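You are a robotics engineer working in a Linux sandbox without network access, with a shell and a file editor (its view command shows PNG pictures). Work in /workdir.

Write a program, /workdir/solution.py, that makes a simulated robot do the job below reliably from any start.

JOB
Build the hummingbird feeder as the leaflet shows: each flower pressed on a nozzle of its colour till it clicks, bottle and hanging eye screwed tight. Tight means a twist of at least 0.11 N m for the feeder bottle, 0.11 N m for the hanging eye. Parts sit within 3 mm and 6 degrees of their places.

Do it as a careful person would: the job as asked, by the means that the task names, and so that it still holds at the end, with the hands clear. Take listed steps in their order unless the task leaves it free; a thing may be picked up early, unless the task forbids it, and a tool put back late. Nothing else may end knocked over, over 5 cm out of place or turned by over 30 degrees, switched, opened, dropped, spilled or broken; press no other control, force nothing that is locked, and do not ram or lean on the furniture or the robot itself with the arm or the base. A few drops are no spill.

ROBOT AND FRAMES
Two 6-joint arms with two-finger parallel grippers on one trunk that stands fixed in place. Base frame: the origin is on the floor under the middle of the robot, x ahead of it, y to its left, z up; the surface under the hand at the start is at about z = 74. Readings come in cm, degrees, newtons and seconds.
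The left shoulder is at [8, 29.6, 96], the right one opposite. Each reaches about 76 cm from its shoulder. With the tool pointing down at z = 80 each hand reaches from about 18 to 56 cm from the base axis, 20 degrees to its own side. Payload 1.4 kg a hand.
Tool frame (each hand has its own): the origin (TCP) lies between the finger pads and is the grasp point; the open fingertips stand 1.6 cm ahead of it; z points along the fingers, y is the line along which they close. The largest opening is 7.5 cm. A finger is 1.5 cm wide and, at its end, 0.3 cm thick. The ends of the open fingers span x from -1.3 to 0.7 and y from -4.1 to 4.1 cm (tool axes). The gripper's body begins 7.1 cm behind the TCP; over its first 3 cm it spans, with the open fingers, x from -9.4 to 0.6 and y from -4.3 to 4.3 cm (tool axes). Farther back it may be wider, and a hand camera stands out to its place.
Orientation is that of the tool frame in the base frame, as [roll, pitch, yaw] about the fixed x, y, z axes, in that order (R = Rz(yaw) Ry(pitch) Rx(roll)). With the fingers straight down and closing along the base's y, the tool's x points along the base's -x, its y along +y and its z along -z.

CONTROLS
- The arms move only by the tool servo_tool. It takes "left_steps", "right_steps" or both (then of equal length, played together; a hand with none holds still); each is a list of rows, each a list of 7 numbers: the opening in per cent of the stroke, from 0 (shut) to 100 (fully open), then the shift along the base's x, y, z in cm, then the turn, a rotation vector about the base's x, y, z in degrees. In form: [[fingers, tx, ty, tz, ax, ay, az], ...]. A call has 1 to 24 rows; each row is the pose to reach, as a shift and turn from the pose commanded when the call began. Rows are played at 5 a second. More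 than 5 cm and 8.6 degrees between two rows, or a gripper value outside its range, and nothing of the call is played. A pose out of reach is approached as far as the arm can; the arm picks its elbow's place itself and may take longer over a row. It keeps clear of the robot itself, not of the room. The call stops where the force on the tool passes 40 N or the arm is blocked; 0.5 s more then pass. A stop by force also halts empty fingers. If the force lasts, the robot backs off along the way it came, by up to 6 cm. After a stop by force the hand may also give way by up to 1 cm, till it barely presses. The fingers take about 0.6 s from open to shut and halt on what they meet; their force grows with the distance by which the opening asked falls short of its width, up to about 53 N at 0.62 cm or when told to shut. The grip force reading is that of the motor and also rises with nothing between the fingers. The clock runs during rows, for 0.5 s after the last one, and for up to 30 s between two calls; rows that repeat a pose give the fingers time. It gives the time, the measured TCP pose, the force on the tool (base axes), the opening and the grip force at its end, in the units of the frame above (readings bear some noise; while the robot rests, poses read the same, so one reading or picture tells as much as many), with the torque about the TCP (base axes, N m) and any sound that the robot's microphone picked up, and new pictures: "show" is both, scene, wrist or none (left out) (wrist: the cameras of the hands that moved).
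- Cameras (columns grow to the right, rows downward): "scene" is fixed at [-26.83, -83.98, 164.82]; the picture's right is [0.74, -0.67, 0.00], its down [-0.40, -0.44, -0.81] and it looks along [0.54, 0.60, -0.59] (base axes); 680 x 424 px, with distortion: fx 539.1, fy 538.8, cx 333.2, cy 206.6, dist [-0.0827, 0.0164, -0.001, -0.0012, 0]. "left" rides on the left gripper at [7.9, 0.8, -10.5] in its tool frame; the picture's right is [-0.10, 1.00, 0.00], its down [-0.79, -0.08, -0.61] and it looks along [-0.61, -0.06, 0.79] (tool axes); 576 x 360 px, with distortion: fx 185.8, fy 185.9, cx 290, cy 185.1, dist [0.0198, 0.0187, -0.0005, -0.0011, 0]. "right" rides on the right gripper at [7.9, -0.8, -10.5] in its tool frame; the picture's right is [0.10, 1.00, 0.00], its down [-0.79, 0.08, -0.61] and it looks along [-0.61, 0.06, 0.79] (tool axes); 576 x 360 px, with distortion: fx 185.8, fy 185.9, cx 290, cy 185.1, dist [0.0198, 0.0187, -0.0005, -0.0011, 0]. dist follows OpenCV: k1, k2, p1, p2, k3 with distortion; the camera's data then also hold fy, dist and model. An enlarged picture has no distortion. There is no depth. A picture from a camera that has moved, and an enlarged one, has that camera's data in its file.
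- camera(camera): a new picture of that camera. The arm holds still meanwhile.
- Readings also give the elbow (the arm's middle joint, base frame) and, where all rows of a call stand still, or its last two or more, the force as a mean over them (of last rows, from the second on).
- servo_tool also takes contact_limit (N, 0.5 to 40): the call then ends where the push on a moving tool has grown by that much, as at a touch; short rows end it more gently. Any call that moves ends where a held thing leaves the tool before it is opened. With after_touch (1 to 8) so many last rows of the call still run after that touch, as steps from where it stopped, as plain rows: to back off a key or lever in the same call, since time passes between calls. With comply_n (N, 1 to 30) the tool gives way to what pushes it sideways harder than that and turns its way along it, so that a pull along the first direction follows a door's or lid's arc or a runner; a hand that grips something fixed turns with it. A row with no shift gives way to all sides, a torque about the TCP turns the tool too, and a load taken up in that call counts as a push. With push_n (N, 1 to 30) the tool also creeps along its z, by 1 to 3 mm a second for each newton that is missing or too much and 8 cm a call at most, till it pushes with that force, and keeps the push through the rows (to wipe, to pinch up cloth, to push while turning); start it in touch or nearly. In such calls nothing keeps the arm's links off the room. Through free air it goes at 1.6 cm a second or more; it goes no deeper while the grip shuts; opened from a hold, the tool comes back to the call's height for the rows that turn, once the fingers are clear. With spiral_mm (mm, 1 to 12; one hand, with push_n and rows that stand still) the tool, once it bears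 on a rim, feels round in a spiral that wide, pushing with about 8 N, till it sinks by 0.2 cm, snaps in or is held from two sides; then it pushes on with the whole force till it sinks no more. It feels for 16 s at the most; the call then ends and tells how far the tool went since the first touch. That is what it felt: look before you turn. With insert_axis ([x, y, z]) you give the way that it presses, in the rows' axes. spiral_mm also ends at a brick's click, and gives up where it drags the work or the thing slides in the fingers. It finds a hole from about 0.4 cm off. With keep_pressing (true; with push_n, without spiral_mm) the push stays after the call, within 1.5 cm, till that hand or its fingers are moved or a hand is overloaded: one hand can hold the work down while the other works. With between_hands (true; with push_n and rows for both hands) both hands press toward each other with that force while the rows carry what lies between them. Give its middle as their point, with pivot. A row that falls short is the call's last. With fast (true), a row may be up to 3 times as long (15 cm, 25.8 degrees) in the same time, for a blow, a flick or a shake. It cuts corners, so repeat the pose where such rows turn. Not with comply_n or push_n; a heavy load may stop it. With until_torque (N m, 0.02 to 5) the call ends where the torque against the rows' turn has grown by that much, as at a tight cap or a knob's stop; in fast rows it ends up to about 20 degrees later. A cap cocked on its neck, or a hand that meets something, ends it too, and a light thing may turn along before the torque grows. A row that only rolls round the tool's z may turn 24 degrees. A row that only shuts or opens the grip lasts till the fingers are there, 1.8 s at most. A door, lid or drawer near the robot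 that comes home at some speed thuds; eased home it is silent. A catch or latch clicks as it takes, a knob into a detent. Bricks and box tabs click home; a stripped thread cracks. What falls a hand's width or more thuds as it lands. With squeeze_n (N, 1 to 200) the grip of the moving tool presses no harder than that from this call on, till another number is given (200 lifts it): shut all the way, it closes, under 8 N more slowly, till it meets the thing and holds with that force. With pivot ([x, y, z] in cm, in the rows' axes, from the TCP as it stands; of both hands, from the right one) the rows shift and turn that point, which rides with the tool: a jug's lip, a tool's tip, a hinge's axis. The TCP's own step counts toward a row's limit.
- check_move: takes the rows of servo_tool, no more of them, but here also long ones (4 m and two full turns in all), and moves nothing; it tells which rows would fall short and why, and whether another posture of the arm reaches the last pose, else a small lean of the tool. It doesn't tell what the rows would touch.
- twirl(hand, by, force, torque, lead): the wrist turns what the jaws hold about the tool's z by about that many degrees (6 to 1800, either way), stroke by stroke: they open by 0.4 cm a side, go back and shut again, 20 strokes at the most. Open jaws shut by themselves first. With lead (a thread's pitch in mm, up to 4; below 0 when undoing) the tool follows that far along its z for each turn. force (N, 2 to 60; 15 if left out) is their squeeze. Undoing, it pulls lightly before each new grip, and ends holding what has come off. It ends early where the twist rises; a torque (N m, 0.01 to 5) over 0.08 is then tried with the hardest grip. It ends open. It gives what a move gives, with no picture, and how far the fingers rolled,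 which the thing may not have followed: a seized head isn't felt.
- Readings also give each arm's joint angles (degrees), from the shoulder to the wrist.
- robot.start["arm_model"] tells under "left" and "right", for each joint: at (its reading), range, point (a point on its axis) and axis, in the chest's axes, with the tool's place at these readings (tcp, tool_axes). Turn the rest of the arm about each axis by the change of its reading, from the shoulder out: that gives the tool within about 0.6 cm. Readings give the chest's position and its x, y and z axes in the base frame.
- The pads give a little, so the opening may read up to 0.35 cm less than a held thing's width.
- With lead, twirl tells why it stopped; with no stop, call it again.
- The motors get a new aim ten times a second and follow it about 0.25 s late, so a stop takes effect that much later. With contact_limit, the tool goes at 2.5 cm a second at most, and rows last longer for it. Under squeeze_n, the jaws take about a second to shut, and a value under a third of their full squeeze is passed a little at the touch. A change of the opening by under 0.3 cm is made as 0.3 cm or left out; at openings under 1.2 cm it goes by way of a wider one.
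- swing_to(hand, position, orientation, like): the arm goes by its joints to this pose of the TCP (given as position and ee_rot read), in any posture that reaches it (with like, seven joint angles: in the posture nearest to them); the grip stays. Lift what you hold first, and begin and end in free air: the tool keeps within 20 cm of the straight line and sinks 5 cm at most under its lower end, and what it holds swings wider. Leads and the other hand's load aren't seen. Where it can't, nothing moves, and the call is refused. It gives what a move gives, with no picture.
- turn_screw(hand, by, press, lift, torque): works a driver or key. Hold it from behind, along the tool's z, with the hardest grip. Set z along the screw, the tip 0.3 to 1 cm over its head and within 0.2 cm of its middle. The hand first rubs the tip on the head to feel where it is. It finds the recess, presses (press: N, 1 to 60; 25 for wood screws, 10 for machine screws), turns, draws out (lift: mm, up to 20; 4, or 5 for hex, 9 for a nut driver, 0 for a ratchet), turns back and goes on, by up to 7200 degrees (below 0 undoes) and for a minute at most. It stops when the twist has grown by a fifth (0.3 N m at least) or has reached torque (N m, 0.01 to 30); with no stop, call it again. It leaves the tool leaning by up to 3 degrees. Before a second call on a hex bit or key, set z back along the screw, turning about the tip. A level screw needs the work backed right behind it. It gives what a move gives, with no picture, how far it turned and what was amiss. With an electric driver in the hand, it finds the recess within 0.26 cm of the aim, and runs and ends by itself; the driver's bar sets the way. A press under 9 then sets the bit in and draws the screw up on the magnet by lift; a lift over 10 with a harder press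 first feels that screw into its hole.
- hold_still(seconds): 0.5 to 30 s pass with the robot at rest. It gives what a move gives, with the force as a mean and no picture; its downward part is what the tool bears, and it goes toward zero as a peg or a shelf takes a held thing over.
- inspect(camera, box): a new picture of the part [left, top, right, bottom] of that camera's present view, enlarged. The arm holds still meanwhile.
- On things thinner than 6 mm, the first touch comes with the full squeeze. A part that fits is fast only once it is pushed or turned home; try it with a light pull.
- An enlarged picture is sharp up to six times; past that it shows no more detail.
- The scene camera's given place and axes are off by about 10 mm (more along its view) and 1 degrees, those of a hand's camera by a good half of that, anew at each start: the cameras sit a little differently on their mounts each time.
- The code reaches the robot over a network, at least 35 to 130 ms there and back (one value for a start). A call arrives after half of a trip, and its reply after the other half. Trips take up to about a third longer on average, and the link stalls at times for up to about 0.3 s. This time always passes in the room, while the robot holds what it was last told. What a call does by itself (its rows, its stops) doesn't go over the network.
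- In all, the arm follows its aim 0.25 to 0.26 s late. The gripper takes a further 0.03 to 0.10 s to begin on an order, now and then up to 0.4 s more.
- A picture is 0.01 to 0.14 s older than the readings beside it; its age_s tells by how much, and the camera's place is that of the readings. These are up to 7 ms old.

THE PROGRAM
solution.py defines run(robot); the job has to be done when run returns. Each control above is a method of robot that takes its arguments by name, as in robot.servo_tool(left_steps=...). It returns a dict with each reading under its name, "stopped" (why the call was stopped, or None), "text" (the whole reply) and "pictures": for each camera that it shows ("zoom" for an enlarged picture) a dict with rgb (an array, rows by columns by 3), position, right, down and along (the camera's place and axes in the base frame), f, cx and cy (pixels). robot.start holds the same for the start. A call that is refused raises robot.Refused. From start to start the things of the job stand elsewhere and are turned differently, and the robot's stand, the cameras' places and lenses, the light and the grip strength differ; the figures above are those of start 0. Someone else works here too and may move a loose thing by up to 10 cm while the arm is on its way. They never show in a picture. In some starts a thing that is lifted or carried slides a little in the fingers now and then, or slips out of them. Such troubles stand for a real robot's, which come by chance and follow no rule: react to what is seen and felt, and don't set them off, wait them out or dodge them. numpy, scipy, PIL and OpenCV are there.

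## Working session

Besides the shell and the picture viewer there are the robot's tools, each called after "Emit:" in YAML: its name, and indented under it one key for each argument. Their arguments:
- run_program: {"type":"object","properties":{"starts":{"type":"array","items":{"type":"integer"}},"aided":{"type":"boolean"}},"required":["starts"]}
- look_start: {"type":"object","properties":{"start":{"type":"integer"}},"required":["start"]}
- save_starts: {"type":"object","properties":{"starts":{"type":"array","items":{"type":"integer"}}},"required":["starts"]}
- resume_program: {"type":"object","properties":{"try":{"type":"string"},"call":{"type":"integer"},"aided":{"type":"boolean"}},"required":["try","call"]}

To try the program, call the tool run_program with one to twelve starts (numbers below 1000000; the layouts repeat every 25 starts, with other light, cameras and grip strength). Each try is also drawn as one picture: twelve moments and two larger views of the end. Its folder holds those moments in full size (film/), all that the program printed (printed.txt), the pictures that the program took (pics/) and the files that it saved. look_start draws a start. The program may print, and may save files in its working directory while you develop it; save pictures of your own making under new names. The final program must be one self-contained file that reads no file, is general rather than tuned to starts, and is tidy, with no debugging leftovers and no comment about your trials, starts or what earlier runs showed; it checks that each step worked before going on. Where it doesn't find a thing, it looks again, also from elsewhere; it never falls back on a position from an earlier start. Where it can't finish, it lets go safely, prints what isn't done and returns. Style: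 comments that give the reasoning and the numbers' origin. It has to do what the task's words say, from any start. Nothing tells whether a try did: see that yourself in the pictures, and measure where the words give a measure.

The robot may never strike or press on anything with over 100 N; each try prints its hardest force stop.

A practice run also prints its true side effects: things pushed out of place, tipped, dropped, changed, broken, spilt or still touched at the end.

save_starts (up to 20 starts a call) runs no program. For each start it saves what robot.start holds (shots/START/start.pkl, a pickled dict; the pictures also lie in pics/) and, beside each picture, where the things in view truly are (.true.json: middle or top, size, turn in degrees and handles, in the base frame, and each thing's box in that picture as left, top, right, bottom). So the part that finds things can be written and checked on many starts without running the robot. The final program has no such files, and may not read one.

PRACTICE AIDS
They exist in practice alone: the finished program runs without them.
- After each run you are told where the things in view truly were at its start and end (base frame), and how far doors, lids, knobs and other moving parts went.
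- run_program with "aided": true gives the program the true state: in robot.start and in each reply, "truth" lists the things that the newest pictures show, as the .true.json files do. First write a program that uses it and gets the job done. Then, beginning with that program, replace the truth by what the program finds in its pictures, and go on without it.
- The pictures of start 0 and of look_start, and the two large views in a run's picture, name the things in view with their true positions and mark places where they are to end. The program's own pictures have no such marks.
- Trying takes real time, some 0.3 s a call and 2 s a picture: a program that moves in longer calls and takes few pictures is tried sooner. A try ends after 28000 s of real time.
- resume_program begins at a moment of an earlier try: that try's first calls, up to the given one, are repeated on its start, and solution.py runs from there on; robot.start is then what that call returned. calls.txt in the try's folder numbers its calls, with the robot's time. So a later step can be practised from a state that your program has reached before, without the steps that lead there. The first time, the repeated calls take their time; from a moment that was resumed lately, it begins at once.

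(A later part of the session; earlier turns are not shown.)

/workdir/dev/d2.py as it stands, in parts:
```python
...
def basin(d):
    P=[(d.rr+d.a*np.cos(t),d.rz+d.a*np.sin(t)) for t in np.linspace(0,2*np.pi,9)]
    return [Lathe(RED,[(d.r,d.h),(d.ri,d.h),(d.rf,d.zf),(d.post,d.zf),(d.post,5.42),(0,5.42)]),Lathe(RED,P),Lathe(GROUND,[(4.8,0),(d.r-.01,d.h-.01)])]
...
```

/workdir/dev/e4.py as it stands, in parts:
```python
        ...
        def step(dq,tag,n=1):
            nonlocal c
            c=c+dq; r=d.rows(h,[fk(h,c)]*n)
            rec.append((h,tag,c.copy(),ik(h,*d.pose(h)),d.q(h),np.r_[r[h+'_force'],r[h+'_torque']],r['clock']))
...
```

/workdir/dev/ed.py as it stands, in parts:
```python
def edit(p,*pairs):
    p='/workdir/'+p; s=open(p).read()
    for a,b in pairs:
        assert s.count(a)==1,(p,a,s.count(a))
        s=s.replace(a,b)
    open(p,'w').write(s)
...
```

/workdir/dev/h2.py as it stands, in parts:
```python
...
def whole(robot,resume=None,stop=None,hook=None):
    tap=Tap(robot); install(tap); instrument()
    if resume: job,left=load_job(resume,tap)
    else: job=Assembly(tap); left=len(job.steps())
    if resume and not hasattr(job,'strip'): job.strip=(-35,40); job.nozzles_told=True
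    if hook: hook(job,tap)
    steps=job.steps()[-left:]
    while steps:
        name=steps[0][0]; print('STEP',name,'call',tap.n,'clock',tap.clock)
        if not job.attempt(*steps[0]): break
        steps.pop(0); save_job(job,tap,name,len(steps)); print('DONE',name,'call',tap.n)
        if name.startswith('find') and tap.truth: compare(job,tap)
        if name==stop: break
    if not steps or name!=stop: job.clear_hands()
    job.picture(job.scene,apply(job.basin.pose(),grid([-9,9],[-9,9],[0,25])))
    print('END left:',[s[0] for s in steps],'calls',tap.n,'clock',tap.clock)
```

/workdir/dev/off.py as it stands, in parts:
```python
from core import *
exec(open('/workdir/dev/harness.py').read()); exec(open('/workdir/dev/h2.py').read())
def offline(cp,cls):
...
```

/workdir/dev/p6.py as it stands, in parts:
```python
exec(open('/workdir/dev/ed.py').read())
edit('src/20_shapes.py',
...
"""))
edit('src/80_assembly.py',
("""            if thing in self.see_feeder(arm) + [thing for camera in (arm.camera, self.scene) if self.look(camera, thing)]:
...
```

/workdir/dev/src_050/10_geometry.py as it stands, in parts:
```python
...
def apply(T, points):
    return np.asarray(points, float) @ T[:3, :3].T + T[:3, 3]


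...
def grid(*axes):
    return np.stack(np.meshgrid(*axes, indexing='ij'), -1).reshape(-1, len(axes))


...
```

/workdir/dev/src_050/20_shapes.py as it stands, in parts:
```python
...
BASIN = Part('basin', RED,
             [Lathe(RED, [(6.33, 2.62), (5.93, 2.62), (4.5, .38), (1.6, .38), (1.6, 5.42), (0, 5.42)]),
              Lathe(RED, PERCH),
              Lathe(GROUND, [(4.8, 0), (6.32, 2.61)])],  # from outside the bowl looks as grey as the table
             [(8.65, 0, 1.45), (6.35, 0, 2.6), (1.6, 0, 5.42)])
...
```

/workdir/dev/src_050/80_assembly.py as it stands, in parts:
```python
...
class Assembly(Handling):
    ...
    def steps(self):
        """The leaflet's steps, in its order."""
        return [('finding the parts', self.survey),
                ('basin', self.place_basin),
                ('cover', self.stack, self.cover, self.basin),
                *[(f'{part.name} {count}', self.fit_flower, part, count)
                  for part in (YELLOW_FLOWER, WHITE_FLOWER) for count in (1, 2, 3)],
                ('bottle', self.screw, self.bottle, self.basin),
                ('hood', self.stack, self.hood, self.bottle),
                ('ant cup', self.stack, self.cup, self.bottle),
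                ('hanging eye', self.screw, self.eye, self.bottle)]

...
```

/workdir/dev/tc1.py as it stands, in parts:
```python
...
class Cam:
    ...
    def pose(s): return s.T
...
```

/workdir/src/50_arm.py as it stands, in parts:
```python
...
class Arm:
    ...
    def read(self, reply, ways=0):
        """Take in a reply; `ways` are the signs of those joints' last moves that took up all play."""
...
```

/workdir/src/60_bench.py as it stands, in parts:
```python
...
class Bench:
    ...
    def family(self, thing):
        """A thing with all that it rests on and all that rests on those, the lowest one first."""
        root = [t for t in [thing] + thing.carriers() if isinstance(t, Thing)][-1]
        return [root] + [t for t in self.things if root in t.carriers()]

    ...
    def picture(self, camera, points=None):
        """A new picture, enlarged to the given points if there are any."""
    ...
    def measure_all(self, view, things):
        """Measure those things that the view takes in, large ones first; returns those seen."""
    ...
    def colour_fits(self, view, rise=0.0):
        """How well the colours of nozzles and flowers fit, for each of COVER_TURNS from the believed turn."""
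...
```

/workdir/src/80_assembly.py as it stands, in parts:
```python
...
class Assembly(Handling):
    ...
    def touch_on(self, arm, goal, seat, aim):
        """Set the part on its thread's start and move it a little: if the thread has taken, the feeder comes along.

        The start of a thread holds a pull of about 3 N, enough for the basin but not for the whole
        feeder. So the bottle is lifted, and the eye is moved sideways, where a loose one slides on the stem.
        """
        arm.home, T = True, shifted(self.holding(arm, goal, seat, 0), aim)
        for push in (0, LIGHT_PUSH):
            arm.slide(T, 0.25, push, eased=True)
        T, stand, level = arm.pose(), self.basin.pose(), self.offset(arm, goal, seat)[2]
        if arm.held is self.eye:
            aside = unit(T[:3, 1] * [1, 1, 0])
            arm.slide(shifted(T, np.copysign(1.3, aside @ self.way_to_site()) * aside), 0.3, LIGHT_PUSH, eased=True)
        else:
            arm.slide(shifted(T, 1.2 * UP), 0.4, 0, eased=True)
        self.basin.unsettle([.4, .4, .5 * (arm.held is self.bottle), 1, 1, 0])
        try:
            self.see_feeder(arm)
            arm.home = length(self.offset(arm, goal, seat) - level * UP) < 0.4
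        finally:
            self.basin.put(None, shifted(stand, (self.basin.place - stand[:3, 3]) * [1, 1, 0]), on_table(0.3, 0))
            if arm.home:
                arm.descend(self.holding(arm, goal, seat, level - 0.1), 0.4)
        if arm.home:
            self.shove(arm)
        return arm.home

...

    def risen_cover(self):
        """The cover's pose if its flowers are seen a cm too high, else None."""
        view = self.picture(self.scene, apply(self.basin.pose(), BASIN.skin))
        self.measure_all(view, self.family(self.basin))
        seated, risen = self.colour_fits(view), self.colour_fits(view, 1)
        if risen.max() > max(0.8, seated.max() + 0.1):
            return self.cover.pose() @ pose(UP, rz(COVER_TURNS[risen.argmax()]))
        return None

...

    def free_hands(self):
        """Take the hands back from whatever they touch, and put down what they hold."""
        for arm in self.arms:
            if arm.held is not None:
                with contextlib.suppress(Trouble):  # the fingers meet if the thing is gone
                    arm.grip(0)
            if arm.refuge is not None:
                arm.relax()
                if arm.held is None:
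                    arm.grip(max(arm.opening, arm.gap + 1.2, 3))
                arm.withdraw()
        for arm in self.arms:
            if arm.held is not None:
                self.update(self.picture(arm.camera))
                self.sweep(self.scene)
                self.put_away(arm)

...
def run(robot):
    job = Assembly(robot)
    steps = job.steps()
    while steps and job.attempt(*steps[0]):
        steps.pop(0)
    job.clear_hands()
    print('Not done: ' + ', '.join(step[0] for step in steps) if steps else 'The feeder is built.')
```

View /workdir/runs/057_start38/film.png

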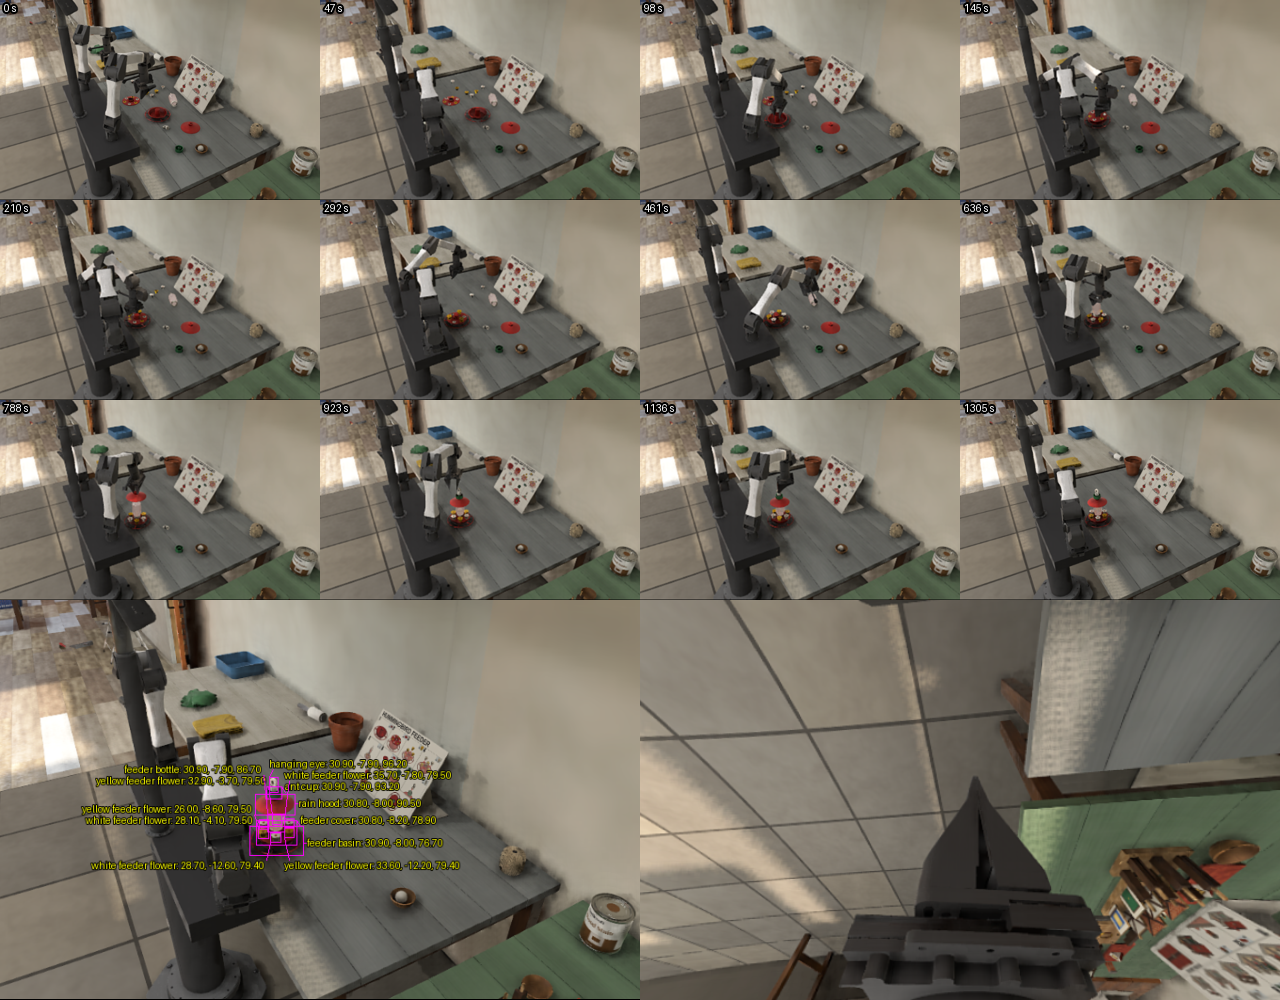

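```bash
cd /workdir && python3 - <<'EOF'
exec(open('/workdir/dev/ed.py').read())
s=open('src/80_assembly.py').read()
a=s.index("    def risen_cover(self):"); b=s.index("    def free_hands(self):")
s=s[:a]+'''    def cover_risen(self):
        """A jolt of the feeder can throw the loose cover up on the bottle's cap; its flowers then show a cm higher."""
        view = self.picture(self.scene, apply(self.basin.pose(), BASIN.skin))
        self.measure_all(view, self.family(self.basin))
        return self.colour_fits(view, 1).max() > max(0.8, self.colour_fits(view).max() + 0.1)

'''+s[b:]
open('src/80_assembly.py','w').write(s)
edit('src/80_assembly.py',
("""self.bottle),
                ('cover still down', self.seat_cover)]""","self.bottle)]"),
("""    print('Not done: ' + ', '.join(step[0] for step in steps) if steps else 'The feeder is built.')
""","""    if steps:
        print('Not done: ' + ', '.join(step[0] for step in steps))
    else:
        print('Not done: the cover has risen from the basin.' if job.cover_risen() else 'The feeder is built.')
"""))
edit('dev/h2.py',("    job.picture(job.scene,apply(job.basin.pose(),grid([-9,9],[-9,9],[0,25])))\n","    if not steps: print('risen' if job.cover_risen() else 'seated')\n    job.picture(job.scene,apply(job.basin.pose(),grid([-9,9],[-9,9],[0,25])))\n"))
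EOF
awk 'length>120{print FILENAME": "FNR}' src/*.py; dev/mk f1.py; tail -8 dev/harness.py | cut -c1-260
```

```text
    import sys
    t=time.time(); out=sys.stdout; sys.stdout=open('log.txt','w',buffering=1); err=''
    try: experiment(robot)
    except Exception: err=traceback.format_exc()[-900:]; print(err)
    print('stat',{k:v.round().tolist() for k,v in STAT.items()},'real',round(time.time()-t))
    pickle.dump([k for k in SHOTS if k['count']],open('shots.pkl','wb'))
    pickle.dump(LAGS,open('lags.pkl','wb'))
    sys.stdout=out; print(err or ''.join(open('log.txt').readlines()[-2:]))
```

Emit:
run_program:
  starts: [500,501,502,503,504,505,506,507,508,509,510,511]
  aided: true

```text
start 500: the program ran to its end; ended at 1059 s after 689 calls; force stops 0; side effects: none; picture: runs/058_start500/film.png
truly, at the start (base frame, cm): feeder basin middle [38.7, 4.9, 76.7], turned 156.0 degrees; feeder cover middle [63.2, 15.6, 74.9], turned -13.0 degrees; rain hood middle [45.3, -20.0, 75.7], turned -130.0 degrees; ant cup middle [36.1, -39.9, 75.0], turned -93.0 degrees; yellow feeder flower middle [45.0, 56.8, 75.0], turned -57.0 degrees; white feeder flower middle [45.2, 45.6, 75.0], turned -168.0 degrees; yellow feeder flower middle [38.5, 47.5, 75.0], turned 39.0 degrees; white feeder flower middle [44.2, 38.9, 75.0], turned -29.0 degrees; yellow feeder flower middle [58.6, 44.0, 75.0], turned 159.0 degrees; white feeder flower middle [76.9, 33.6, 75.0], turned -88.0 degrees; feeder bottle middle [64.3, -22.4, 76.8], turned 136.0 degrees; hanging eye middle [59.1, -10.8, 74.9], turned -77.0 degrees; table football ball middle [64.2, -39.2, 76.3], turned 98.0 degrees; small wooden dish middle [64.6, -39.4, 75.4], turned -71.0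 degrees
truly, at the end (base frame, cm): feeder basin middle [29.4, -9.5, 76.7], turned 58.0 degrees; feeder cover middle [29.4, -9.5, 77.5], turned -135.0 degrees; rain hood middle [29.5, -9.4, 90.5], turned -5.0 degrees; ant cup middle [29.4, -9.5, 93.2], turned 57.0 degrees; yellow feeder flower middle [25.9, -13.0, 78.0], turned 112.0 degrees; white feeder flower middle [30.7, -14.2, 78.0], turned 106.0 degrees; yellow feeder flower middle [34.1, -10.7, 78.0], turned -168.0 degrees; white feeder flower middle [32.8, -6.0, 78.0], turned 161.0 degrees; yellow feeder flower middle [28.1, -4.8, 78.0], turned -53.0 degrees; white feeder flower middle [24.6, -8.3, 78.0], turned 91.0 degrees; feeder bottle middle [29.4, -9.5, 86.7], turned -123.0 degrees; hanging eye middle [29.4, -9.5, 96.2], turned -67.0 degrees
END left: [] calls 689 clock 1058.3
stat {'route': [59.0, 5.0], 'servo_tool': [457.0, 2645.0], 'inspect': [148.0, 218.0], 'fit': [1053.0, 72.0], 'camera': [84.0, 119.0]} real 3099

start 501: the program ran to its end; ended at 1160 s after 706 calls; force stops 0; side effects: none; picture: runs/058_start501/film.png
truly, at the start (base frame, cm): feeder basin middle [62.2, -7.7, 76.7], turned -106.0 degrees; feeder cover middle [63.9, 15.2, 74.9], turned 158.0 degrees; rain hood middle [61.2, -27.7, 75.7], turned -99.0 degrees; ant cup middle [45.8, -34.8, 75.0], turned -55.0 degrees; yellow feeder flower middle [35.8, 11.2, 75.0], turned -41.0 degrees; white feeder flower middle [50.1, 17.3, 75.0], turned -37.0 degrees; yellow feeder flower middle [52.2, 8.2, 75.0], turned 4.0 degrees; white feeder flower middle [55.3, 32.7, 75.0], turned -81.0 degrees; yellow feeder flower middle [62.6, 35.7, 75.0], turned 91.0 degrees; white feeder flower middle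 [53.9, 42.4, 75.0], turned 50.0 degrees; feeder bottle middle [37.6, -3.7, 76.8], turned -157.0 degrees; hanging eye middle [45.3, -15.1, 74.9], turned 149.0 degrees
truly, at the end (base frame, cm): feeder basin middle [30.5, -7.5, 76.7], turned 80.0 degrees; feeder cover middle [30.6, -7.4, 77.5], turned -91.0 degrees; rain hood middle [30.5, -7.5, 90.5], turned 106.0 degrees; ant cup middle [30.5, -7.5, 93.2], turned 82.0 degrees; yellow feeder flower middle [30.4, -12.3, 78.0], turned 84.0 degrees; white feeder flower middle [26.3, -9.8, 78.0], turned 54.0 degrees; yellow feeder flower middle [26.4, -4.9, 78.0], turned -56.0 degrees; white feeder flower middle [30.7, -2.5, 78.0], turned 44.0 degrees; yellow feeder flower middle [34.9, -5.1, 78.0], turned -112.0 degrees; white feeder flower middle [34.7, -10.0, 78.0], turned -154.0 degrees; feeder bottle middle [30.5, -7.5, 86.7], turned -73.0 degrees; hanging eye middle [30.5, -7.5, 96.2], turned -68.0 degrees
END left: [] calls 706 clock 1159.8
stat {'route': [61.0, 7.0], 'servo_tool': [475.0, 2855.0], 'inspect': [148.0, 214.0], 'fit': [1008.0, 68.0], 'camera': [83.0, 117.0]} real 3305

start 502: the program ran to its end; ended at 1324 s after 786 calls; force stops 0; side effects: none; picture: runs/058_start502/film.png
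truly, at the start (base frame, cm): feeder basin middle [43.0, -6.8, 76.7], turned 4.0 degrees; feeder cover middle [41.7, 10.9, 74.9], turned 177.0 degrees; rain hood middle [74.2, -31.1, 75.7], turned 179.0 degrees; ant cup middle [38.2, -21.2, 75.0], turned -99.0 degrees; yellow feeder flower middle [50.8, 22.7, 75.0], turned 18.0 degrees; white feeder flower middle [68.2, 5.8, 75.0], turned -26.0 degrees; yellow feeder flower middle [54.4, 28.6, 75.0], turned -79.0 degrees; white feeder flower middle [73.0, 27.0, 75.0], turned 163.0 degrees; yellow feeder flower middle [75.5, 4.5, 75.0], turned -94.0 degrees; white feeder flower middle [42.0, 30.0, 75.0], turned -72.0 degrees; feeder bottle middle [55.7, -24.4, 76.8], turned -29.0 degrees; hanging eye middle [58.9, -5.2, 74.9], turned 68.0 degrees; table football ball middle [55.7, -38.2, 76.3], turned 45.0 degrees; small wooden dish middle [55.7, -38.7, 75.4], turned -124.0 degrees
truly, at the end (base frame, cm): feeder basin middle [29.3, -8.6, 76.7], turned -38.0 degrees; feeder cover middle [29.4, -8.5, 77.5], turned 40.0 degrees; rain hood middle [29.4, -8.6, 90.5], turned -25.0 degrees; ant cup middle [29.4, -8.6, 93.2], turned 34.0 degrees; white feeder flower middle [25.6, -11.7, 78.0], turned -172.0 degrees; yellow feeder flower middle [24.8, -6.8, 78.0], turned 118.0 degrees; yellow feeder flower middle [30.2, -13.4, 78.0], turned -138.0 degrees; white feeder flower middle [34.0, -10.2, 78.0], turned 112.0 degrees; feeder bottle middle [29.3, -8.6, 86.7], turned -32.0 degrees; hanging eye middle [29.3, -8.6, 96.2], turned 122.0 degrees
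END left: [] calls 786 clock 1323.0
stat {'route': [75.0, 7.0], 'servo_tool': [533.0, 3039.0], 'inspect': [161.0, 246.0], 'fit': [1109.0, 66.0], 'camera': [92.0, 138.0]} real 3546

start 503: the program ran to its end; ended at 1060 s after 654 calls; force stops 0; side effects: none; picture: runs/058_start503/film.png
truly, at the start (base frame, cm): feeder basin middle [61.8, -6.8, 76.7], turned 103.0 degrees; feeder cover middle [25.2, 13.7, 74.9], turned 97.0 degrees; rain hood middle [58.2, -29.1, 75.7], turned 145.0 degrees; ant cup middle [45.5, -15.5, 75.0], turned -95.0 degrees; yellow feeder flower middle [55.3, 17.5, 75.0], turned 125.0 degrees; white feeder flower middle [49.1, 18.7, 75.0], turned 147.0 degrees; yellow feeder flower middle [35.0, 26.9, 75.0], turned 122.0 degrees; white feeder flower middle [48.7, 29.5, 75.0], turned 0.0 degrees; yellow feeder flower middle [62.1, 24.2, 75.0], turned -54.0 degrees; white feeder flower middle [63.5, 31.5, 75.0], turned -48.0 degrees; feeder bottle middle [39.1, 1.2, 76.8], turned 7.0 degrees; hanging eye middle [43.4, -23.2, 74.9], turned 13.0 degrees
truly, at the end (base frame, cm): feeder basin middle [30.2, -9.0, 76.7], turned 118.0 degrees; feeder cover middle [30.1, -8.9, 77.5], turned 147.0 degrees; rain hood middle [30.1, -8.9, 90.5], turned 175.0 degrees; ant cup middle [30.1, -9.0, 93.2], turned 114.0 degrees; yellow feeder flower middle [29.9, -13.8, 78.0], turned 89.0 degrees; white feeder flower middle [34.3, -11.6, 78.0], turned 107.0 degrees; yellow feeder flower middle [26.0, -6.3, 78.0], turned 88.0 degrees; white feeder flower middle [30.4, -4.0, 78.0], turned -65.0 degrees; yellow feeder flower middle [34.5, -6.7, 78.0], turned -50.0 degrees; white feeder flower middle [25.8, -11.2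, 78.0], turned -66.0 degrees; feeder bottle middle [30.2, -9.0, 86.7], turned -45.0 degrees; hanging eye middle [30.2, -9.0, 96.2], turned -67.0 degrees
END left: [] calls 654 clock 1060.0
stat {'route': [57.0, 8.0], 'servo_tool': [445.0, 2581.0], 'inspect': [133.0, 186.0], 'fit': [924.0, 72.0], 'camera': [76.0, 104.0]} real 2988

start 504: the program ran to its end; ended at 1025 s after 662 calls; force stops 0; side effects: none; picture: runs/058_start504/film.png
truly, at the start (base frame, cm): feeder basin middle [51.1, -4.9, 76.7], turned -92.0 degrees; feeder cover middle [45.2, 17.5, 74.9], turned -79.0 degrees; rain hood middle [53.6, -23.8, 75.7], turned 177.0 degrees; ant cup middle [30.3, -45.2, 75.0], turned 130.0 degrees; yellow feeder flower middle [38.7, 4.5, 75.0], turned 105.0 degrees; white feeder flower middle [54.0, 43.7, 75.0], turned -56.0 degrees; yellow feeder flower middle [68.9, 37.1, 75.0], turned 170.0 degrees; white feeder flower middle [63.4, 7.7, 75.0], turned -9.0 degrees; yellow feeder flower middle [56.6, 26.1, 75.0], turned -1.0 degrees; white feeder flower middle [62.2, 13.0, 75.0], turned 3.0 degrees; feeder bottle middle [30.0, -3.3, 76.8], turned -94.0 degrees; hanging eye middle [44.1, -45.9, 74.9], turned 167.0 degrees
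truly, at the end (base frame, cm): feeder basin middle [30.7, -8.1, 76.7], turned 177.0 degrees; feeder cover middle [30.7, -8.2, 77.5], turned -142.0 degrees; rain hood middle [30.6, -8.1, 90.5], turned 11.0 degrees; ant cup middle [30.7, -8.2, 93.2], turned 90.0 degrees; yellow feeder flower middle [30.0, -3.3, 78.0], turned 88.0 degrees; white feeder flower middle [31.4, -13.0, 78.0], turned -117.0 degrees; yellow feeder flower middle [26.8, -11.2, 78.0], turned 72.0 degrees; white feeder flower middle [26.1, -6.4, 78.0], turned -55.0 degrees; white feeder flower middle [34.5, -5.1, 78.0], turned 32.0 degrees; feeder bottle middle [30.7, -8.1, 86.7], turned -61.0 degrees; hanging eye middle [30.7, -8.1, 96.2], turned -70.0 degrees
END left: [] calls 662 clock 1024.6
stat {'route': [63.0, 7.0], 'servo_tool': [441.0, 2557.0], 'inspect': [141.0, 192.0], 'fit': [861.0, 57.0], 'camera': [80.0, 109.0]} real 2959

start 505: the program ran to its end; ended at 1136 s after 676 calls; force stops 0; side effects: none; picture: runs/058_start505/film.png
truly, at the start (base frame, cm): feeder basin middle [61.2, -4.2, 76.7], turned 86.0 degrees; feeder cover middle [53.9, 34.1, 74.9], turned 80.0 degrees; rain hood middle [59.6, -23.8, 75.7], turned -88.0 degrees; ant cup middle [30.5, -40.3, 75.0], turned -118.0 degrees; yellow feeder flower middle [35.4, 11.4, 75.0], turned -21.0 degrees; white feeder flower middle [29.4, 40.2, 75.0], turned -134.0 degrees; yellow feeder flower middle [37.5, 34.5, 75.0], turned 133.0 degrees; white feeder flower middle [49.5, 52.0, 75.0], turned -120.0 degrees; yellow feeder flower middle [48.8, 21.1, 75.0], turned -90.0 degrees; white feeder flower middle [64.3, 17.9, 75.0], turned -41.0 degrees; feeder bottle middle [43.0, 7.3, 76.8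], turned 145.0 degrees; hanging eye middle [45.3, -11.4, 74.9], turned 129.0 degrees; table football ball middle [54.6, -37.1, 76.3], turned 80.0 degrees; small wooden dish middle [54.9, -37.5, 75.4], turned -89.0 degrees
truly, at the end (base frame, cm): feeder basin middle [30.2, -8.5, 76.7], turned 106.0 degrees; feeder cover middle [30.2, -8.5, 77.5], turned 125.0 degrees; rain hood middle [30.2, -8.5, 90.5], turned -52.0 degrees; ant cup middle [30.3, -8.6, 93.2], turned 77.0 degrees; yellow feeder flower middle [35.1, -8.1, 78.0], turned 20.0 degrees; white feeder flower middle [32.2, -4.1, 78.0], turned 86.0 degrees; yellow feeder flower middle [27.4, -4.5, 78.0], turned 55.0 degrees; white feeder flower middle [33.0, -12.5, 78.0], turned 131.0 degrees; yellow feeder flower middle [28.1, -13.0, 78.0], turned -29.0 degrees; white feeder flower middle [25.3, -8.9, 78.0], turned -109.0 degrees; feeder bottle middle [30.2, -8.5, 86.7], turned -73.0 degrees; hanging eye middle [30.2, -8.5, 96.2], turned -68.0 degrees
END left: [] calls 676 clock 1135.6
stat {'route': [61.0, 6.0], 'servo_tool': [455.0, 2623.0], 'inspect': [140.0, 233.0], 'fit': [1088.0, 81.0], 'camera': [81.0, 130.0]} real 3112

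start 506: the program ran to its end; ended at 1067 s after 649 calls; force stops 0; side effects: none; picture: runs/058_start506/film.png
truly, at the start (base frame, cm): feeder basin middle [44.9, -8.2, 76.7], turned 62.0 degrees; feeder cover middle [60.9, 18.3, 74.9], turned 101.0 degrees; rain hood middle [61.2, -33.7, 75.7], turned -153.0 degrees; ant cup middle [48.8, -40.1, 75.0], turned 78.0 degrees; yellow feeder flower middle [66.7, 30.2, 75.0], turned 81.0 degrees; white feeder flower middle [49.5, 31.7, 75.0], turned 103.0 degrees; yellow feeder flower middle [49.4, 15.8, 75.0], turned 14.0 degrees; white feeder flower middle [30.6, 37.4, 75.0], turned 125.0 degrees; yellow feeder flower middle [47.5, 24.7, 75.0], turned 106.0 degrees; white feeder flower middle [56.4, 47.7, 75.0], turned -52.0 degrees; feeder bottle middle [39.7, -38.9, 76.8], turned -16.0 degrees; hanging eye middle [45.1, -23.8, 74.9], turned 4.0 degrees
truly, at the end (base frame, cm): feeder basin middle [31.2, -9.2, 76.7], turned 50.0 degrees; feeder cover middle [31.2, -9.1, 77.5], turned 39.0 degrees; rain hood middle [31.2, -9.1, 90.5], turned 60.0 degrees; ant cup middle [31.2, -9.1, 93.2], turned 21.0 degrees; yellow feeder flower middle [26.6, -7.4, 78.0], turned 29.0 degrees; white feeder flower middle [35.8, -10.9, 78.0], turned 127.0 degrees; yellow feeder flower middle [32.0, -14.0, 78.0], turned -52.0 degrees; white feeder flower middle [30.4, -4.3, 78.0], turned -2.0 degrees; yellow feeder flower middle [35.0, -6.0, 78.0], turned -13.0 degrees; white feeder flower middle [27.4, -12.2, 78.0], turned -162.0 degrees; feeder bottle middle [31.2, -9.2, 86.7], turned 53.0 degrees; hanging eye middle [31.2, -9.2, 96.2], turned -68.0 degrees
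END left: [] calls 649 clock 1066.7
stat {'route': [57.0, 6.0], 'servo_tool': [430.0, 2754.0], 'inspect': [140.0, 207.0], 'fit': [879.0, 54.0], 'camera': [79.0, 118.0]} real 3180

start 507: the program ran to its end; ended at 1231 s after 745 calls; force stops 0; side effects: none; picture: runs/058_start507/film.png
truly, at the start (base frame, cm): feeder basin middle [46.3, -11.7, 76.7], turned 175.0 degrees; feeder cover middle [39.0, 10.6, 74.9], turned -145.0 degrees; rain hood middle [68.1, -31.3, 75.7], turned 6.0 degrees; ant cup middle [52.1, -49.5, 75.0], turned 6.0 degrees; yellow feeder flower middle [58.2, 17.6, 75.0], turned 16.0 degrees; white feeder flower middle [53.0, 4.3, 75.0], turned -59.0 degrees; yellow feeder flower middle [66.0, -3.7, 75.0], turned 115.0 degrees; white feeder flower middle [50.4, 25.5, 75.0], turned 174.0 degrees; yellow feeder flower middle [71.7, 1.5, 75.0], turned 171.0 degrees; white feeder flower middle [49.1, 33.1, 75.0], turned -163.0 degrees; feeder bottle middle [45.6, -37.8, 76.8], turned -160.0 degrees; hanging eye middle [65.6, -20.0, 74.9], turned -110.0 degrees
truly, at the end (base frame, cm): feeder basin middle [30.1, -8.3, 76.7], turned 104.0 degrees; feeder cover middle [30.1, -8.4, 77.5], turned 72.0 degrees; rain hood middle [30.0, -8.3, 90.5], turned 141.0 degrees; ant cup middle [30.0, -8.3, 93.2], turned 164.0 degrees; yellow feeder flower middle [31.6, -3.8, 78.0], turned -100.0 degrees; white feeder flower middle [28.6, -13.1, 78.0], turned 174.0 degrees; yellow feeder flower middle [33.4, -12.1, 78.0], turned 90.0 degrees; white feeder flower middle [26.8, -4.8, 78.0], turned -5.0 degrees; yellow feeder flower middle [25.3, -9.5, 78.0], turned 35.0 degrees; white feeder flower middle [34.9, -7.4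, 78.0], turned 34.0 degrees; feeder bottle middle [30.1, -8.3, 86.7], turned -149.0 degrees; hanging eye middle [30.1, -8.3, 96.2], turned -68.0 degrees
END left: [] calls 745 clock 1230.7
stat {'route': [75.0, 6.0], 'servo_tool': [503.0, 2891.0], 'inspect': [152.0, 211.0], 'fit': [1073.0, 65.0], 'camera': [90.0, 129.0]} real 3346

start 508: the program ran to its end; ended at 1082 s after 671 calls; force stops 0; side effects: none; picture: runs/058_start508/film.png
truly, at the start (base frame, cm): feeder basin middle [60.8, -3.9, 76.7], turned -176.0 degrees; feeder cover middle [54.4, 16.6, 74.9], turned 69.0 degrees; rain hood middle [58.7, -23.7, 75.7], turned -90.0 degrees; ant cup middle [29.8, -33.6, 75.0], turned 44.0 degrees; yellow feeder flower middle [68.9, 8.9, 75.0], turned -8.0 degrees; white feeder flower middle [32.4, 31.2, 75.0], turned 135.0 degrees; yellow feeder flower middle [23.6, 31.1, 75.0], turned 162.0 degrees; white feeder flower middle [48.1, 47.3, 75.0], turned -146.0 degrees; yellow feeder flower middle [41.8, 5.3, 75.0], turned 110.0 degrees; white feeder flower middle [52.1, 38.1, 75.0], turned 31.0 degrees; feeder bottle middle [41.9, -7.1, 76.8], turned -52.0 degrees; hanging eye middle [39.6, -45.7, 74.9], turned -89.0 degrees; table football ball middle [50.7, -43.8, 76.3], turned 100.0 degrees; small wooden dish middle [51.1, -44.0, 75.4], turned -68.0 degrees
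truly, at the end (base frame, cm): feeder basin middle [29.7, -7.0, 76.7], turned 136.0 degrees; feeder cover middle [29.7, -7.0, 77.5], turned -180.0 degrees; rain hood middle [29.7, -7.0, 90.5], turned 48.0 degrees; ant cup middle [29.7, -7.0, 93.2], turned 97.0 degrees; yellow feeder flower middle [24.8, -7.0, 78.0], turned -140.0 degrees; white feeder flower middle [34.6, -7.0, 78.0], turned -9.0 degrees; yellow feeder flower middle [32.2, -2.7, 78.0], turned -28.0 degrees; white feeder flower middle [27.3, -11.3, 78.0], turned 24.0 degrees; yellow feeder flower middle [32.2, -11.2, 78.0], turned 69.0 degrees; white feeder flower middle [27.3, -2.8, 78.0], turned 42.0 degrees; feeder bottle middle [29.7, -7.0, 86.7], turned 35.0 degrees; hanging eye middle [29.7, -7.0, 96.2], turned -64.0 degrees
END left: [] calls 671 clock 1081.2
stat {'route': [60.0, 8.0], 'servo_tool': [457.0, 2694.0], 'inspect': [136.0, 191.0], 'fit': [902.0, 57.0], 'camera': [78.0, 104.0]} real 3094

start 509: the program ran to its end; ended at 1151 s after 692 calls; force stops 0; side effects: none; picture: runs/058_start509/film.png
truly, at the start (base frame, cm): feeder basin middle [47.9, -17.1, 76.7], turned -90.0 degrees; feeder cover middle [37.9, 2.7, 74.9], turned -100.0 degrees; rain hood middle [61.1, -41.6, 75.7], turned -99.0 degrees; ant cup middle [32.1, -23.2, 75.0], turned -47.0 degrees; yellow feeder flower middle [43.5, 21.8, 75.0], turned -154.0 degrees; white feeder flower middle [41.2, 32.2, 75.0], turned -60.0 degrees; yellow feeder flower middle [53.3, 7.1, 75.0], turned -143.0 degrees; white feeder flower middle [65.8, 10.7, 75.0], turned -33.0 degrees; yellow feeder flower middle [64.2, -6.6, 75.0], turned 110.0 degrees; white feeder flower middle [59.7, 24.6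, 75.0], turned 33.0 degrees; feeder bottle middle [44.2, -30.4, 76.8], turned 50.0 degrees; hanging eye middle [35.2, -45.2, 74.9], turned -10.0 degrees; folded yellow t-shirt middle [42.5, 77.5, 77.1], turned -89.0 degrees; table football ball middle [44.5, -46.5, 76.3], turned 80.0 degrees; small wooden dish middle [44.8, -46.9, 75.4], turned -89.0 degrees; folded yellow t-shirt middle [43.5, 77.9, 75.0], turned -91.0 degrees
truly, at the end (base frame, cm): feeder basin middle [30.5, -8.2, 76.7], turned -52.0 degrees; feeder cover middle [30.4, -8.1, 77.5], turned -81.0 degrees; rain hood middle [30.5, -8.1, 90.5], turned 131.0 degrees; ant cup middle [30.5, -8.2, 93.2], turned 155.0 degrees; yellow feeder flower middle [25.8, -6.3, 78.0], turned 171.0 degrees; white feeder flower middle [29.7, -3.3, 78.0], turned -128.0 degrees; yellow feeder flower middle [34.2, -5.1, 78.0], turned -1.0 degrees; white feeder flower middle [26.6, -11.2, 78.0], turned -94.0 degrees; yellow feeder flower middle [31.2, -13.0, 78.0], turned 90.0 degrees; white feeder flower middle [35.0, -9.9, 78.0], turned -24.0 degrees; feeder bottle middle [30.5, -8.2, 86.7], turned 110.0 degrees; hanging eye middle [30.5, -8.2, 96.2], turned -67.0 degrees
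END left: [] calls 692 clock 1150.3
stat {'route': [69.0, 9.0], 'servo_tool': [467.0, 2795.0], 'inspect': [143.0, 205.0], 'fit': [992.0, 60.0], 'camera': [82.0, 119.0]} real 3229

start 510: the program ran to its end; ended at 1005 s after 604 calls; force stops 0; side effects: none; picture: runs/058_start510/film.png
truly, at the start (base frame, cm): feeder basin middle [34.2, 1.1, 76.7], turned -49.0 degrees; feeder cover middle [63.6, 5.3, 74.9], turned 80.0 degrees; rain hood middle [63.2, -15.2, 75.7], turned -91.0 degrees; ant cup middle [42.8, -22.2, 75.0], turned -12.0 degrees; yellow feeder flower middle [58.8, 18.0, 75.0], turned -136.0 degrees; white feeder flower middle [32.9, 17.4, 75.0], turned -37.0 degrees; yellow feeder flower middle [56.0, 31.7, 75.0], turned 20.0 degrees; white feeder flower middle [28.5, 37.0, 75.0], turned 98.0 degrees; yellow feeder flower middle [50.8, 41.0, 75.0], turned -179.0 degrees; white feeder flower middle [67.6, 35.3, 75.0], turned 25.0 degrees; feeder bottle middle [38.5, -34.3, 76.8], turned 39.0 degrees; hanging eye middle [51.7, -10.0, 74.9], turned -126.0 degrees; table football ball middle [63.6, -29.8, 76.3], turned 59.0 degrees; small wooden dish middle [63.8, -30.2, 75.4], turned -109.0 degrees
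truly, at the end (base frame, cm): feeder basin middle [29.5, -8.9, 76.7], turned -48.0 degrees; feeder cover middle [29.5, -8.8, 77.5], turned 53.0 degrees; rain hood middle [29.6, -8.8, 90.5], turned 97.0 degrees; ant cup middle [29.6, -8.8, 93.2], turned -116.0 degrees; yellow feeder flower middle [31.4, -13.3, 78.0], turned -165.0 degrees; white feeder flower middle [34.4, -9.4, 78.0], turned -83.0 degrees; yellow feeder flower middle [24.7, -8.1, 78.0], turned 61.0 degrees; white feeder flower middle [26.6, -12.7, 78.0], turned -58.0 degrees; feeder bottle middle [29.5, -8.9, 86.7], turned 43.0 degrees; hanging eye middle [29.5, -8.9, 96.2], turned 114.0 degrees
END left: [] calls 604 clock 1004.5
stat {'route': [59.0, 6.0], 'servo_tool': [407.0, 2622.0], 'inspect': [125.0, 195.0], 'fit': [977.0, 72.0], 'camera': [72.0, 106.0]} real 3037

start 511: the program ran to its end; ended at 1160 s after 724 calls; force stops 0; side effects: none; picture: runs/058_start511/film.png
truly, at the start (base frame, cm): feeder basin middle [38.1, -2.0, 76.7], turned 98.0 degrees; feeder cover middle [59.1, -5.6, 74.9], turned -139.0 degrees; rain hood middle [69.1, -41.7, 75.7], turned 175.0 degrees; ant cup middle [51.8, -40.9, 75.0], turned -108.0 degrees; yellow feeder flower middle [48.9, 29.3, 75.0], turned 145.0 degrees; white feeder flower middle [37.8, 34.1, 75.0], turned -48.0 degrees; yellow feeder flower middle [61.3, 18.7, 75.0], turned 61.0 degrees; white feeder flower middle [58.1, 25.1, 75.0], turned -35.0 degrees; yellow feeder flower middle [41.6, 18.7, 75.0], turned -102.0 degrees; white feeder flower middle [60.3, 9.6, 75.0], turned 97.0 degrees; feeder bottle middle [48.7, -25.6, 76.8], turned 10.0 degrees; hanging eye middle [42.7, -16.6, 74.9], turned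 -151.0 degrees; table football ball middle [55.3, -53.2, 76.3], turned 115.0 degrees; small wooden dish middle [55.8, -53.3, 75.4], turned -54.0 degrees
truly, at the end (base frame, cm): feeder basin middle [29.2, -8.4, 76.7], turned 163.0 degrees; feeder cover middle [29.2, -8.4, 77.5], turned 62.0 degrees; rain hood middle [29.2, -8.4, 90.5], turned 106.0 degrees; ant cup middle [29.1, -8.4, 93.2], turned -143.0 degrees; yellow feeder flower middle [31.5, -4.1, 78.0], turned -128.0 degrees; white feeder flower middle [26.6, -4.2, 78.0], turned -103.0 degrees; yellow feeder flower middle [31.8, -12.6, 78.0], turned 55.0 degrees; white feeder flower middle [26.9, -12.7, 78.0], turned -163.0 degrees; yellow feeder flower middle [24.3, -8.5, 78.0], turned -65.0 degrees; white feeder flower middle [34.1, -8.2, 78.0], turned 73.0 degrees; feeder bottle middle [29.2, -8.4, 86.7], turned 156.0 degrees; hanging eye middle [29.2, -8.4, 96.2], turned -60.0 degrees
END left: [] calls 724 clock 1159.0
stat {'route': [65.0, 7.0], 'servo_tool': [484.0, 2700.0], 'inspect': [152.0, 236.0], 'fit': [1020.0, 65.0], 'camera': [88.0, 132.0]} real 3182
```

```bash
cd /workdir && cat > dev/sum <<'EOF'
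#!/bin/bash
for d in /workdir/runs/$1_*; do f=$d/log.txt
echo "== $(basename $d) snaps $(grep -c "'heard': 'snap" $f) other-sounds[$(grep -o "'heard': '[a-z ,]*'" $f | grep -v "'snap'" | sort | uniq -c | tr -s ' \n' ' ')] twist $(grep -o "twist [0-9.-]*" $f | cut -d' ' -f2 | tr '\n' ' ') False $(grep -c "False off" $f) turned $(grep -c "cover turned" $f) $(grep -x "risen\|seated" $f) draws $(grep -c "\] draw " $f) pinch $(grep -c "\] pinch " $f)"
grep -n "^[a-z 0-9]*: " $f | cut -c1-160; grep "servo_tool [^N]" $f | grep -v "^stat" | cut -c1-160
done
EOF
chmod +x dev/sum; dev/sum 058
```

```text
== 058_start500 snaps 6 other-sounds[] twist 0.185 0.230  False 0 turned 0 seated draws 0 pinch 1
== 058_start501 snaps 6 other-sounds[] twist 0.270 0.250  False 0 turned 1 seated draws 0 pinch 0
== 058_start502 snaps 6 other-sounds[] twist 0.200 0.240  False 1 turned 0 seated draws 0 pinch 1
150:basin: the basin is not where it was
== 058_start503 snaps 6 other-sounds[] twist 0.210 0.240  False 0 turned 1 seated draws 0 pinch 0
== 058_start504 snaps 6 other-sounds[] twist 0.210 0.245  False 0 turned 1 seated draws 0 pinch 0
== 058_start505 snaps 6 other-sounds[] twist 0.185 0.245  False 0 turned 1 seated draws 0 pinch 0
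741:bottle: the bottle is not where it was
== 058_start506 snaps 6 other-sounds[] twist 0.205 0.200  False 1 turned 0 seated draws 0 pinch 0
== 058_start507 snaps 6 other-sounds[] twist 0.240 0.220  False 2 turned 0 seated draws 0 pinch 1
257:yellow flower 1: the yellow flower is not where it was
522:yellow flower 3: the left hand was stopped: stopped in row 13 (left hand): the held thing left the tool; the commanded pose is now the measured one
   [232] servo_tool stopped in row 13 (left hand): the held thing left the tool; the commanded pose is now the measured one {}
== 058_start508 snaps 6 other-sounds[] twist 0.215 0.210  False 0 turned 0 seated draws 0 pinch 0
== 058_start509 snaps 6 other-sounds[] twist 0.185 0.180  False 0 turned 1 seated draws 0 pinch 0
777:bottle: the bottle is not where it was
== 058_start510 snaps 6 other-sounds[] twist 0.200 0.210  False 0 turned 1 seated draws 0 pinch 0
== 058_start511 snaps 6 other-sounds[] twist 0.220 0.230  False 0 turned 1 seated draws 0 pinch 0
1121:ant cup: the fingers closed to 0.0 cm on the ant cup
1225:hanging eye: the hanging eye cannot be brought to its place as it is held
```

```bash
cd /workdir && sed -n 1108,1122p runs/058_start511/log.txt | cut -c1-170; echo ...; sed -n 1195,1240p runs/058_start511/log.txt | grep -v "fit\[.*\(basin\|hood\|bottle\|cup\)" | cut -c1-170
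```

```text
STEP ant cup call 496 clock 791.4
  [496] pick right ant cup slant-0 tilt0 at[ 50 -41  76]
   route [4.5 2.  2.  0. ] 0.4 (33, [[28, -8, 98], [33, -9, 100], [39, -12, 99], [45, -16, 97], [49, -22, 94], [51, -30, 90], [51, -38, 86]])
   [498] r n34 at[ 49.87 -40.87  84.47] off[0.21 0.15 0.55] F[-9.3, 3.5, -1.7] T[-0.07, -0.02, -0.03] g5.86  
      fit[499] right ant cup n141 q0.81 s1.2 d[ 0.15 -0.12  0.12 -0.09 -0.06 -0.  ] sd[0.42 0.16 0.13] -> [0.04 0.02 0.1 ]
   [500] r n3 at[ 50.27 -40.87  79.32] off[ 0.55 -0.01  0.94] F[0.9, -0.8, 1.8] T[-0.03, 0.05, 0.07] g5.86  
      fit[501] right ant cup n436 q0.83 s1.7 d[ 0.12 -0.01  0.06  0.06 -0.55 -0.  ] sd[0.28 0.11 0.12] -> [0.01 0.   0.02]
   [502] r n8 at[ 49.81 -40.53  78.89] off[0.28 0.5  0.57] F[3.1, 0.1, 0.6] T[0.05, 0.0, -0.06] g5.86  
   [503] r n10 at[ 49.96 -40.55  79.31] off[0.41 0.56 0.9 ] F[-3.3, 0.9, 0.8] T[0.03, 0.04, 0.0] g5.86  
   [504] r n10 at[ 49.96 -40.68  79.29] off[0.42 0.46 0.9 ] F[-0.8, 0.2, 0.9] T[0.0, 0.01, -0.01] g5.86  
   [505] r n8 at[ 50.01 -40.73  76.32] off[0.53 0.4  1.14] F[0.8, 0.5, 1.5] T[0.06, 0.02, -0.02] g5.86  
   [506] r n5 at[ 49.69 -40.65  75.61] off[0.22 0.46 0.69] F[-6.8, 2.8, 1.2] T[0.04, -0.04, -0.04] g5.86  
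   [507] r n3 at[ 49.82 -40.76  75.54] off[0.35 0.36 0.63] F[-0.9, 1.3, 0.3] T[0.06, 0.01, -0.05] g0.0 {'squeeze_n': 40} 
ant cup: the fingers closed to 0.0 cm on the ant cup
  [507] recover 
...
   [547] r n8 at[ 41.82 -17.81  79.31] off[ 0.37 -0.41  0.53] F[-0.4, -0.6, 1.8] T[-0.08, 0.0, 0.03] g3.97  
   [548] r n8 at[ 41.81 -17.63  79.35] off[ 0.35 -0.26  0.54] F[-1.1, -0.9, 1.4] T[-0.1, -0.01, 0.03] g3.97  
   [549] r n8 at[ 41.82 -17.6   76.29] off[ 0.39 -0.22  0.66] F[0.6, -0.8, 2.2] T[-0.08, 0.06, 0.03] g3.97  
   [550] r n3 at[ 41.67 -17.53  76.12] off[ 0.24 -0.14  0.5 ] F[-1.0, -0.3, 2.2] T[-0.04, -0.02, 0.04] g2.23 {'squeeze_n': 40} 
  [550] close_on right hanging eye slant-107 tilt0 at[ 42 -18  76] gap 2.23
   [551] r n6 at[ 41.66 -17.51  79.35] off[-0.44 -0.25 -0.83] F[0.9, -0.7, -2.3] T[0.01, 0.0, 0.02] g2.23  
      fit[552] right hanging eye n170 q0.70 s0.9 d[-0.03  0.07 -0.1   0.38 -1.92  0.1 ] sd[0.11 0.17 0.19] -> [0.02 0.02 0.04]
   route [4.5 2.  2.  0. ] 0.1 (7, [[43, -18, 80], [44, -25, 78]])
   [553] r n14 at[ 42.99 -25.86  78.08] off[-0.32  0.34  0.38] F[-3.8, 0.5, 1.1] T[0.0, 0.02, -0.06] g2.23  
  [553] carry right  q[ 7 45 89 45 -2  0] tilt3 slid[ 0.07  0.01  0.1  -1.86 -0.58 -0.11]
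      fit[554] right hanging eye n171 q0.72 s0.9 d[ 0.03  0.02 -0.04 -1.31  0.   -0.86] sd[0.16 0.06 0.17] -> [0.02 0.01 0.04]
   [556] r n8 at[ 43.09 -25.92  77.21] off[ 0.47 -0.36  0.51] F[-1.1, -0.3, 1.7] T[-0.06, 0.01, 0.03] g2.23  
   [557] r n7 at[ 42.98 -25.78  76.03] off[ 0.35 -0.2   0.67] F[-1.1, -0.2, 2.8] T[-0.02, -0.01, -0.03] g2.23  
   [558] r n2 at[ 42.93 -25.74  76.15] off[ 0.1  -0.28  0.46] F[-4.9, -1.0, 0.9] T[-0.02, -0.04, -0.02] g2.23  
   [559] r n3 at[ 42.95 -25.74  76.13] off[ 0.12 -0.28  0.44] F[-3.3, -0.6, 1.9] T[-0.04, 0.0, -0.01] g3.44  
   [560] r n5 at[ 42.97 -25.7   79.18] off[-0.38 -0.32 -0.72] F[0.4, 0.1, -1.7] T[-0.01, -0.04, -0.01] g3.44  
      fit[561] right hanging eye n194 q0.83 s1.1 d[-0.18  0.04 -0.12  0.59  0.01  0.02] sd[0.38 0.36 0.13] -> [0.02 0.01 0.04]
  [561] set_down right   
  [561] pick right hanging eye slant-58 tilt48 at[ 42 -26  76]
   [562] r n9 at[ 38.71 -26.2   83.95] off[ 0.04  0.12 -0.24] F[3.6, 1.1, -0.7] T[-0.02, 0.11, 0.02] g3.94  
      fit[563] right hanging eye n74 q0.83 s1.0 d[-0.1  -0.07 -0.09 -0.05 -0.21 -0.01] sd[0.17 0.15 0.13] -> [0.12 0.03 0.08]
   [564] r n3 at[ 40.49 -25.99  78.89] off[-0.61  0.1   0.14] F[-2.9, 0.6, 3.8] T[-0.07, 0.06, 0.02] g3.94  
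      fit[565] right hanging eye n188 q0.70 s1.4 d[-0.07 -0.    0.13 -0.16 -0.48  0.28] sd[0.15 0.11 0.12] -> [0.08 0.01 0.03]
   [566] r n6 at[ 40.8  -26.2   78.81] off[-0.37 -0.4  -0.07] F[-2.6, -2.0, 2.6] T[-0.01, 0.08, 0.06] g3.94  
   [567] r n6 at[ 40.91 -25.93  78.87] off[-0.31 -0.17 -0.06] F[-2.7, -1.8, 1.4] T[0.0, 0.01, 0.04] g3.94  
   [568] r n8 at[ 42.38 -25.75  75.82] off[-0.23 -0.11  0.14] F[-2.6, -1.0, 3.4] T[-0.01, 0.03, -0.01] g3.94  
   [569] r n3 at[ 42.56 -25.74  75.91] off[-0.06 -0.1   0.24] F[-1.1, -0.8, 1.3] T[0.03, 0.01, 0.04] g2.2 {'squeeze_n': 40} 
  [569] close_on right hanging eye slant-58 tilt49 at[ 42 -26  76] gap 2.2
   [570] r n5 at[ 40.78 -25.92  78.93] off[ 0.25 -0.03 -0.17] F[4.0, -0.7, -5.1] T[0.02, -0.08, 0.03] g2.2  
      fit[571] right hanging eye n156 q0.52 s1.4 d[-0.03 -0.03  0.07  0.85  2.35 -4.59] sd[0.19 0.09 0.18] -> [0.08 0.02 0.01]
hanging eye: the hanging eye cannot be brought to its place as it is held
  [571] recover 
   [572] r n3 at[ 40.77 -25.9   78.95] off[ 0.26  0.   -0.13] F[3.6, 0.0, -2.6] T[0.03, -0.03, -0.01] g2.2  
      fit[573] right hanging eye n78 q0.64 s0.6 d[-0.01 -0.   -0.01 -0.03 -0.2   0.04] sd[0.1  0.04 0.04] -> [0.09 0.03 0.02]
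  [573] put_away right
   route [4.5 2.  2.  0. ] 0.0 (7, [[42, -27, 81], [44, -37, 80]])
   [574] r n8 at[ 42.84 -37.85  77.87] off[-0.25  0.45  0.16] F[-1.2, 1.0, 2.9] T[0.05, 0.05, -0.05] g2.2  
  [574] carry right  q[-13  23 148 -45   3   5] tilt51 slid[-0.02 -0.03 -0.07  2.73  2.09  3.76]
      fit[575] right hanging eye n155 q0.57 s0.7 d[-0.07 -0.01 -0.02  0.19 -1.25 -0.18] sd[0.18 0.06 0.15] -> [0.07 0.01 0.01]
   [577] r n6 at[ 42.68 -37.87  76.83] off[0.28 0.3  0.41] F[1.1, 0.8, 2.4] T[0.02, 0.06, -0.05] g2.2  
   [578] r n8 at[ 42.92 -38.17  77.09] off[0.42 0.02 0.59] F[0.4, 1.5, 1.7] T[0.0, 0.04, -0.06] g2.2  
   [579] r n7 at[ 42.92 -38.08  75.85] off[ 0.32 -0.34  0.72] F[0.2, -1.0, 4.8] T[0.03, 0.17, 0.05] g2.2  
   [580] r n2 at[ 42.85 -38.06  75.87] off[ 0.06 -0.23 -0.19] F[0.8, -0.9, -4.0] T[-0.02, -0.1, 0.03] g2.2  
   [581] r n3 at[ 42.89 -38.02  75.98] off[ 0.1  -0.19 -0.08] F[2.0, -1.0, -3.6] T[-0.02, -0.06, 0.01] g3.41  
   [582] r n5 at[ 41.71 -37.72  79.27] off[0.48 0.2  0.06] F[3.6, -1.6, -2.2] T[-0.03, -0.04, 0.05] g3.41  
      fit[583] right hanging eye n192 q0.72 s1.0 d[-0.06  0.01 -0.03 -0.39 -0.76  4.49] sd[0.39 0.35 0.13] -> [0.08 0.01 0.03]
```

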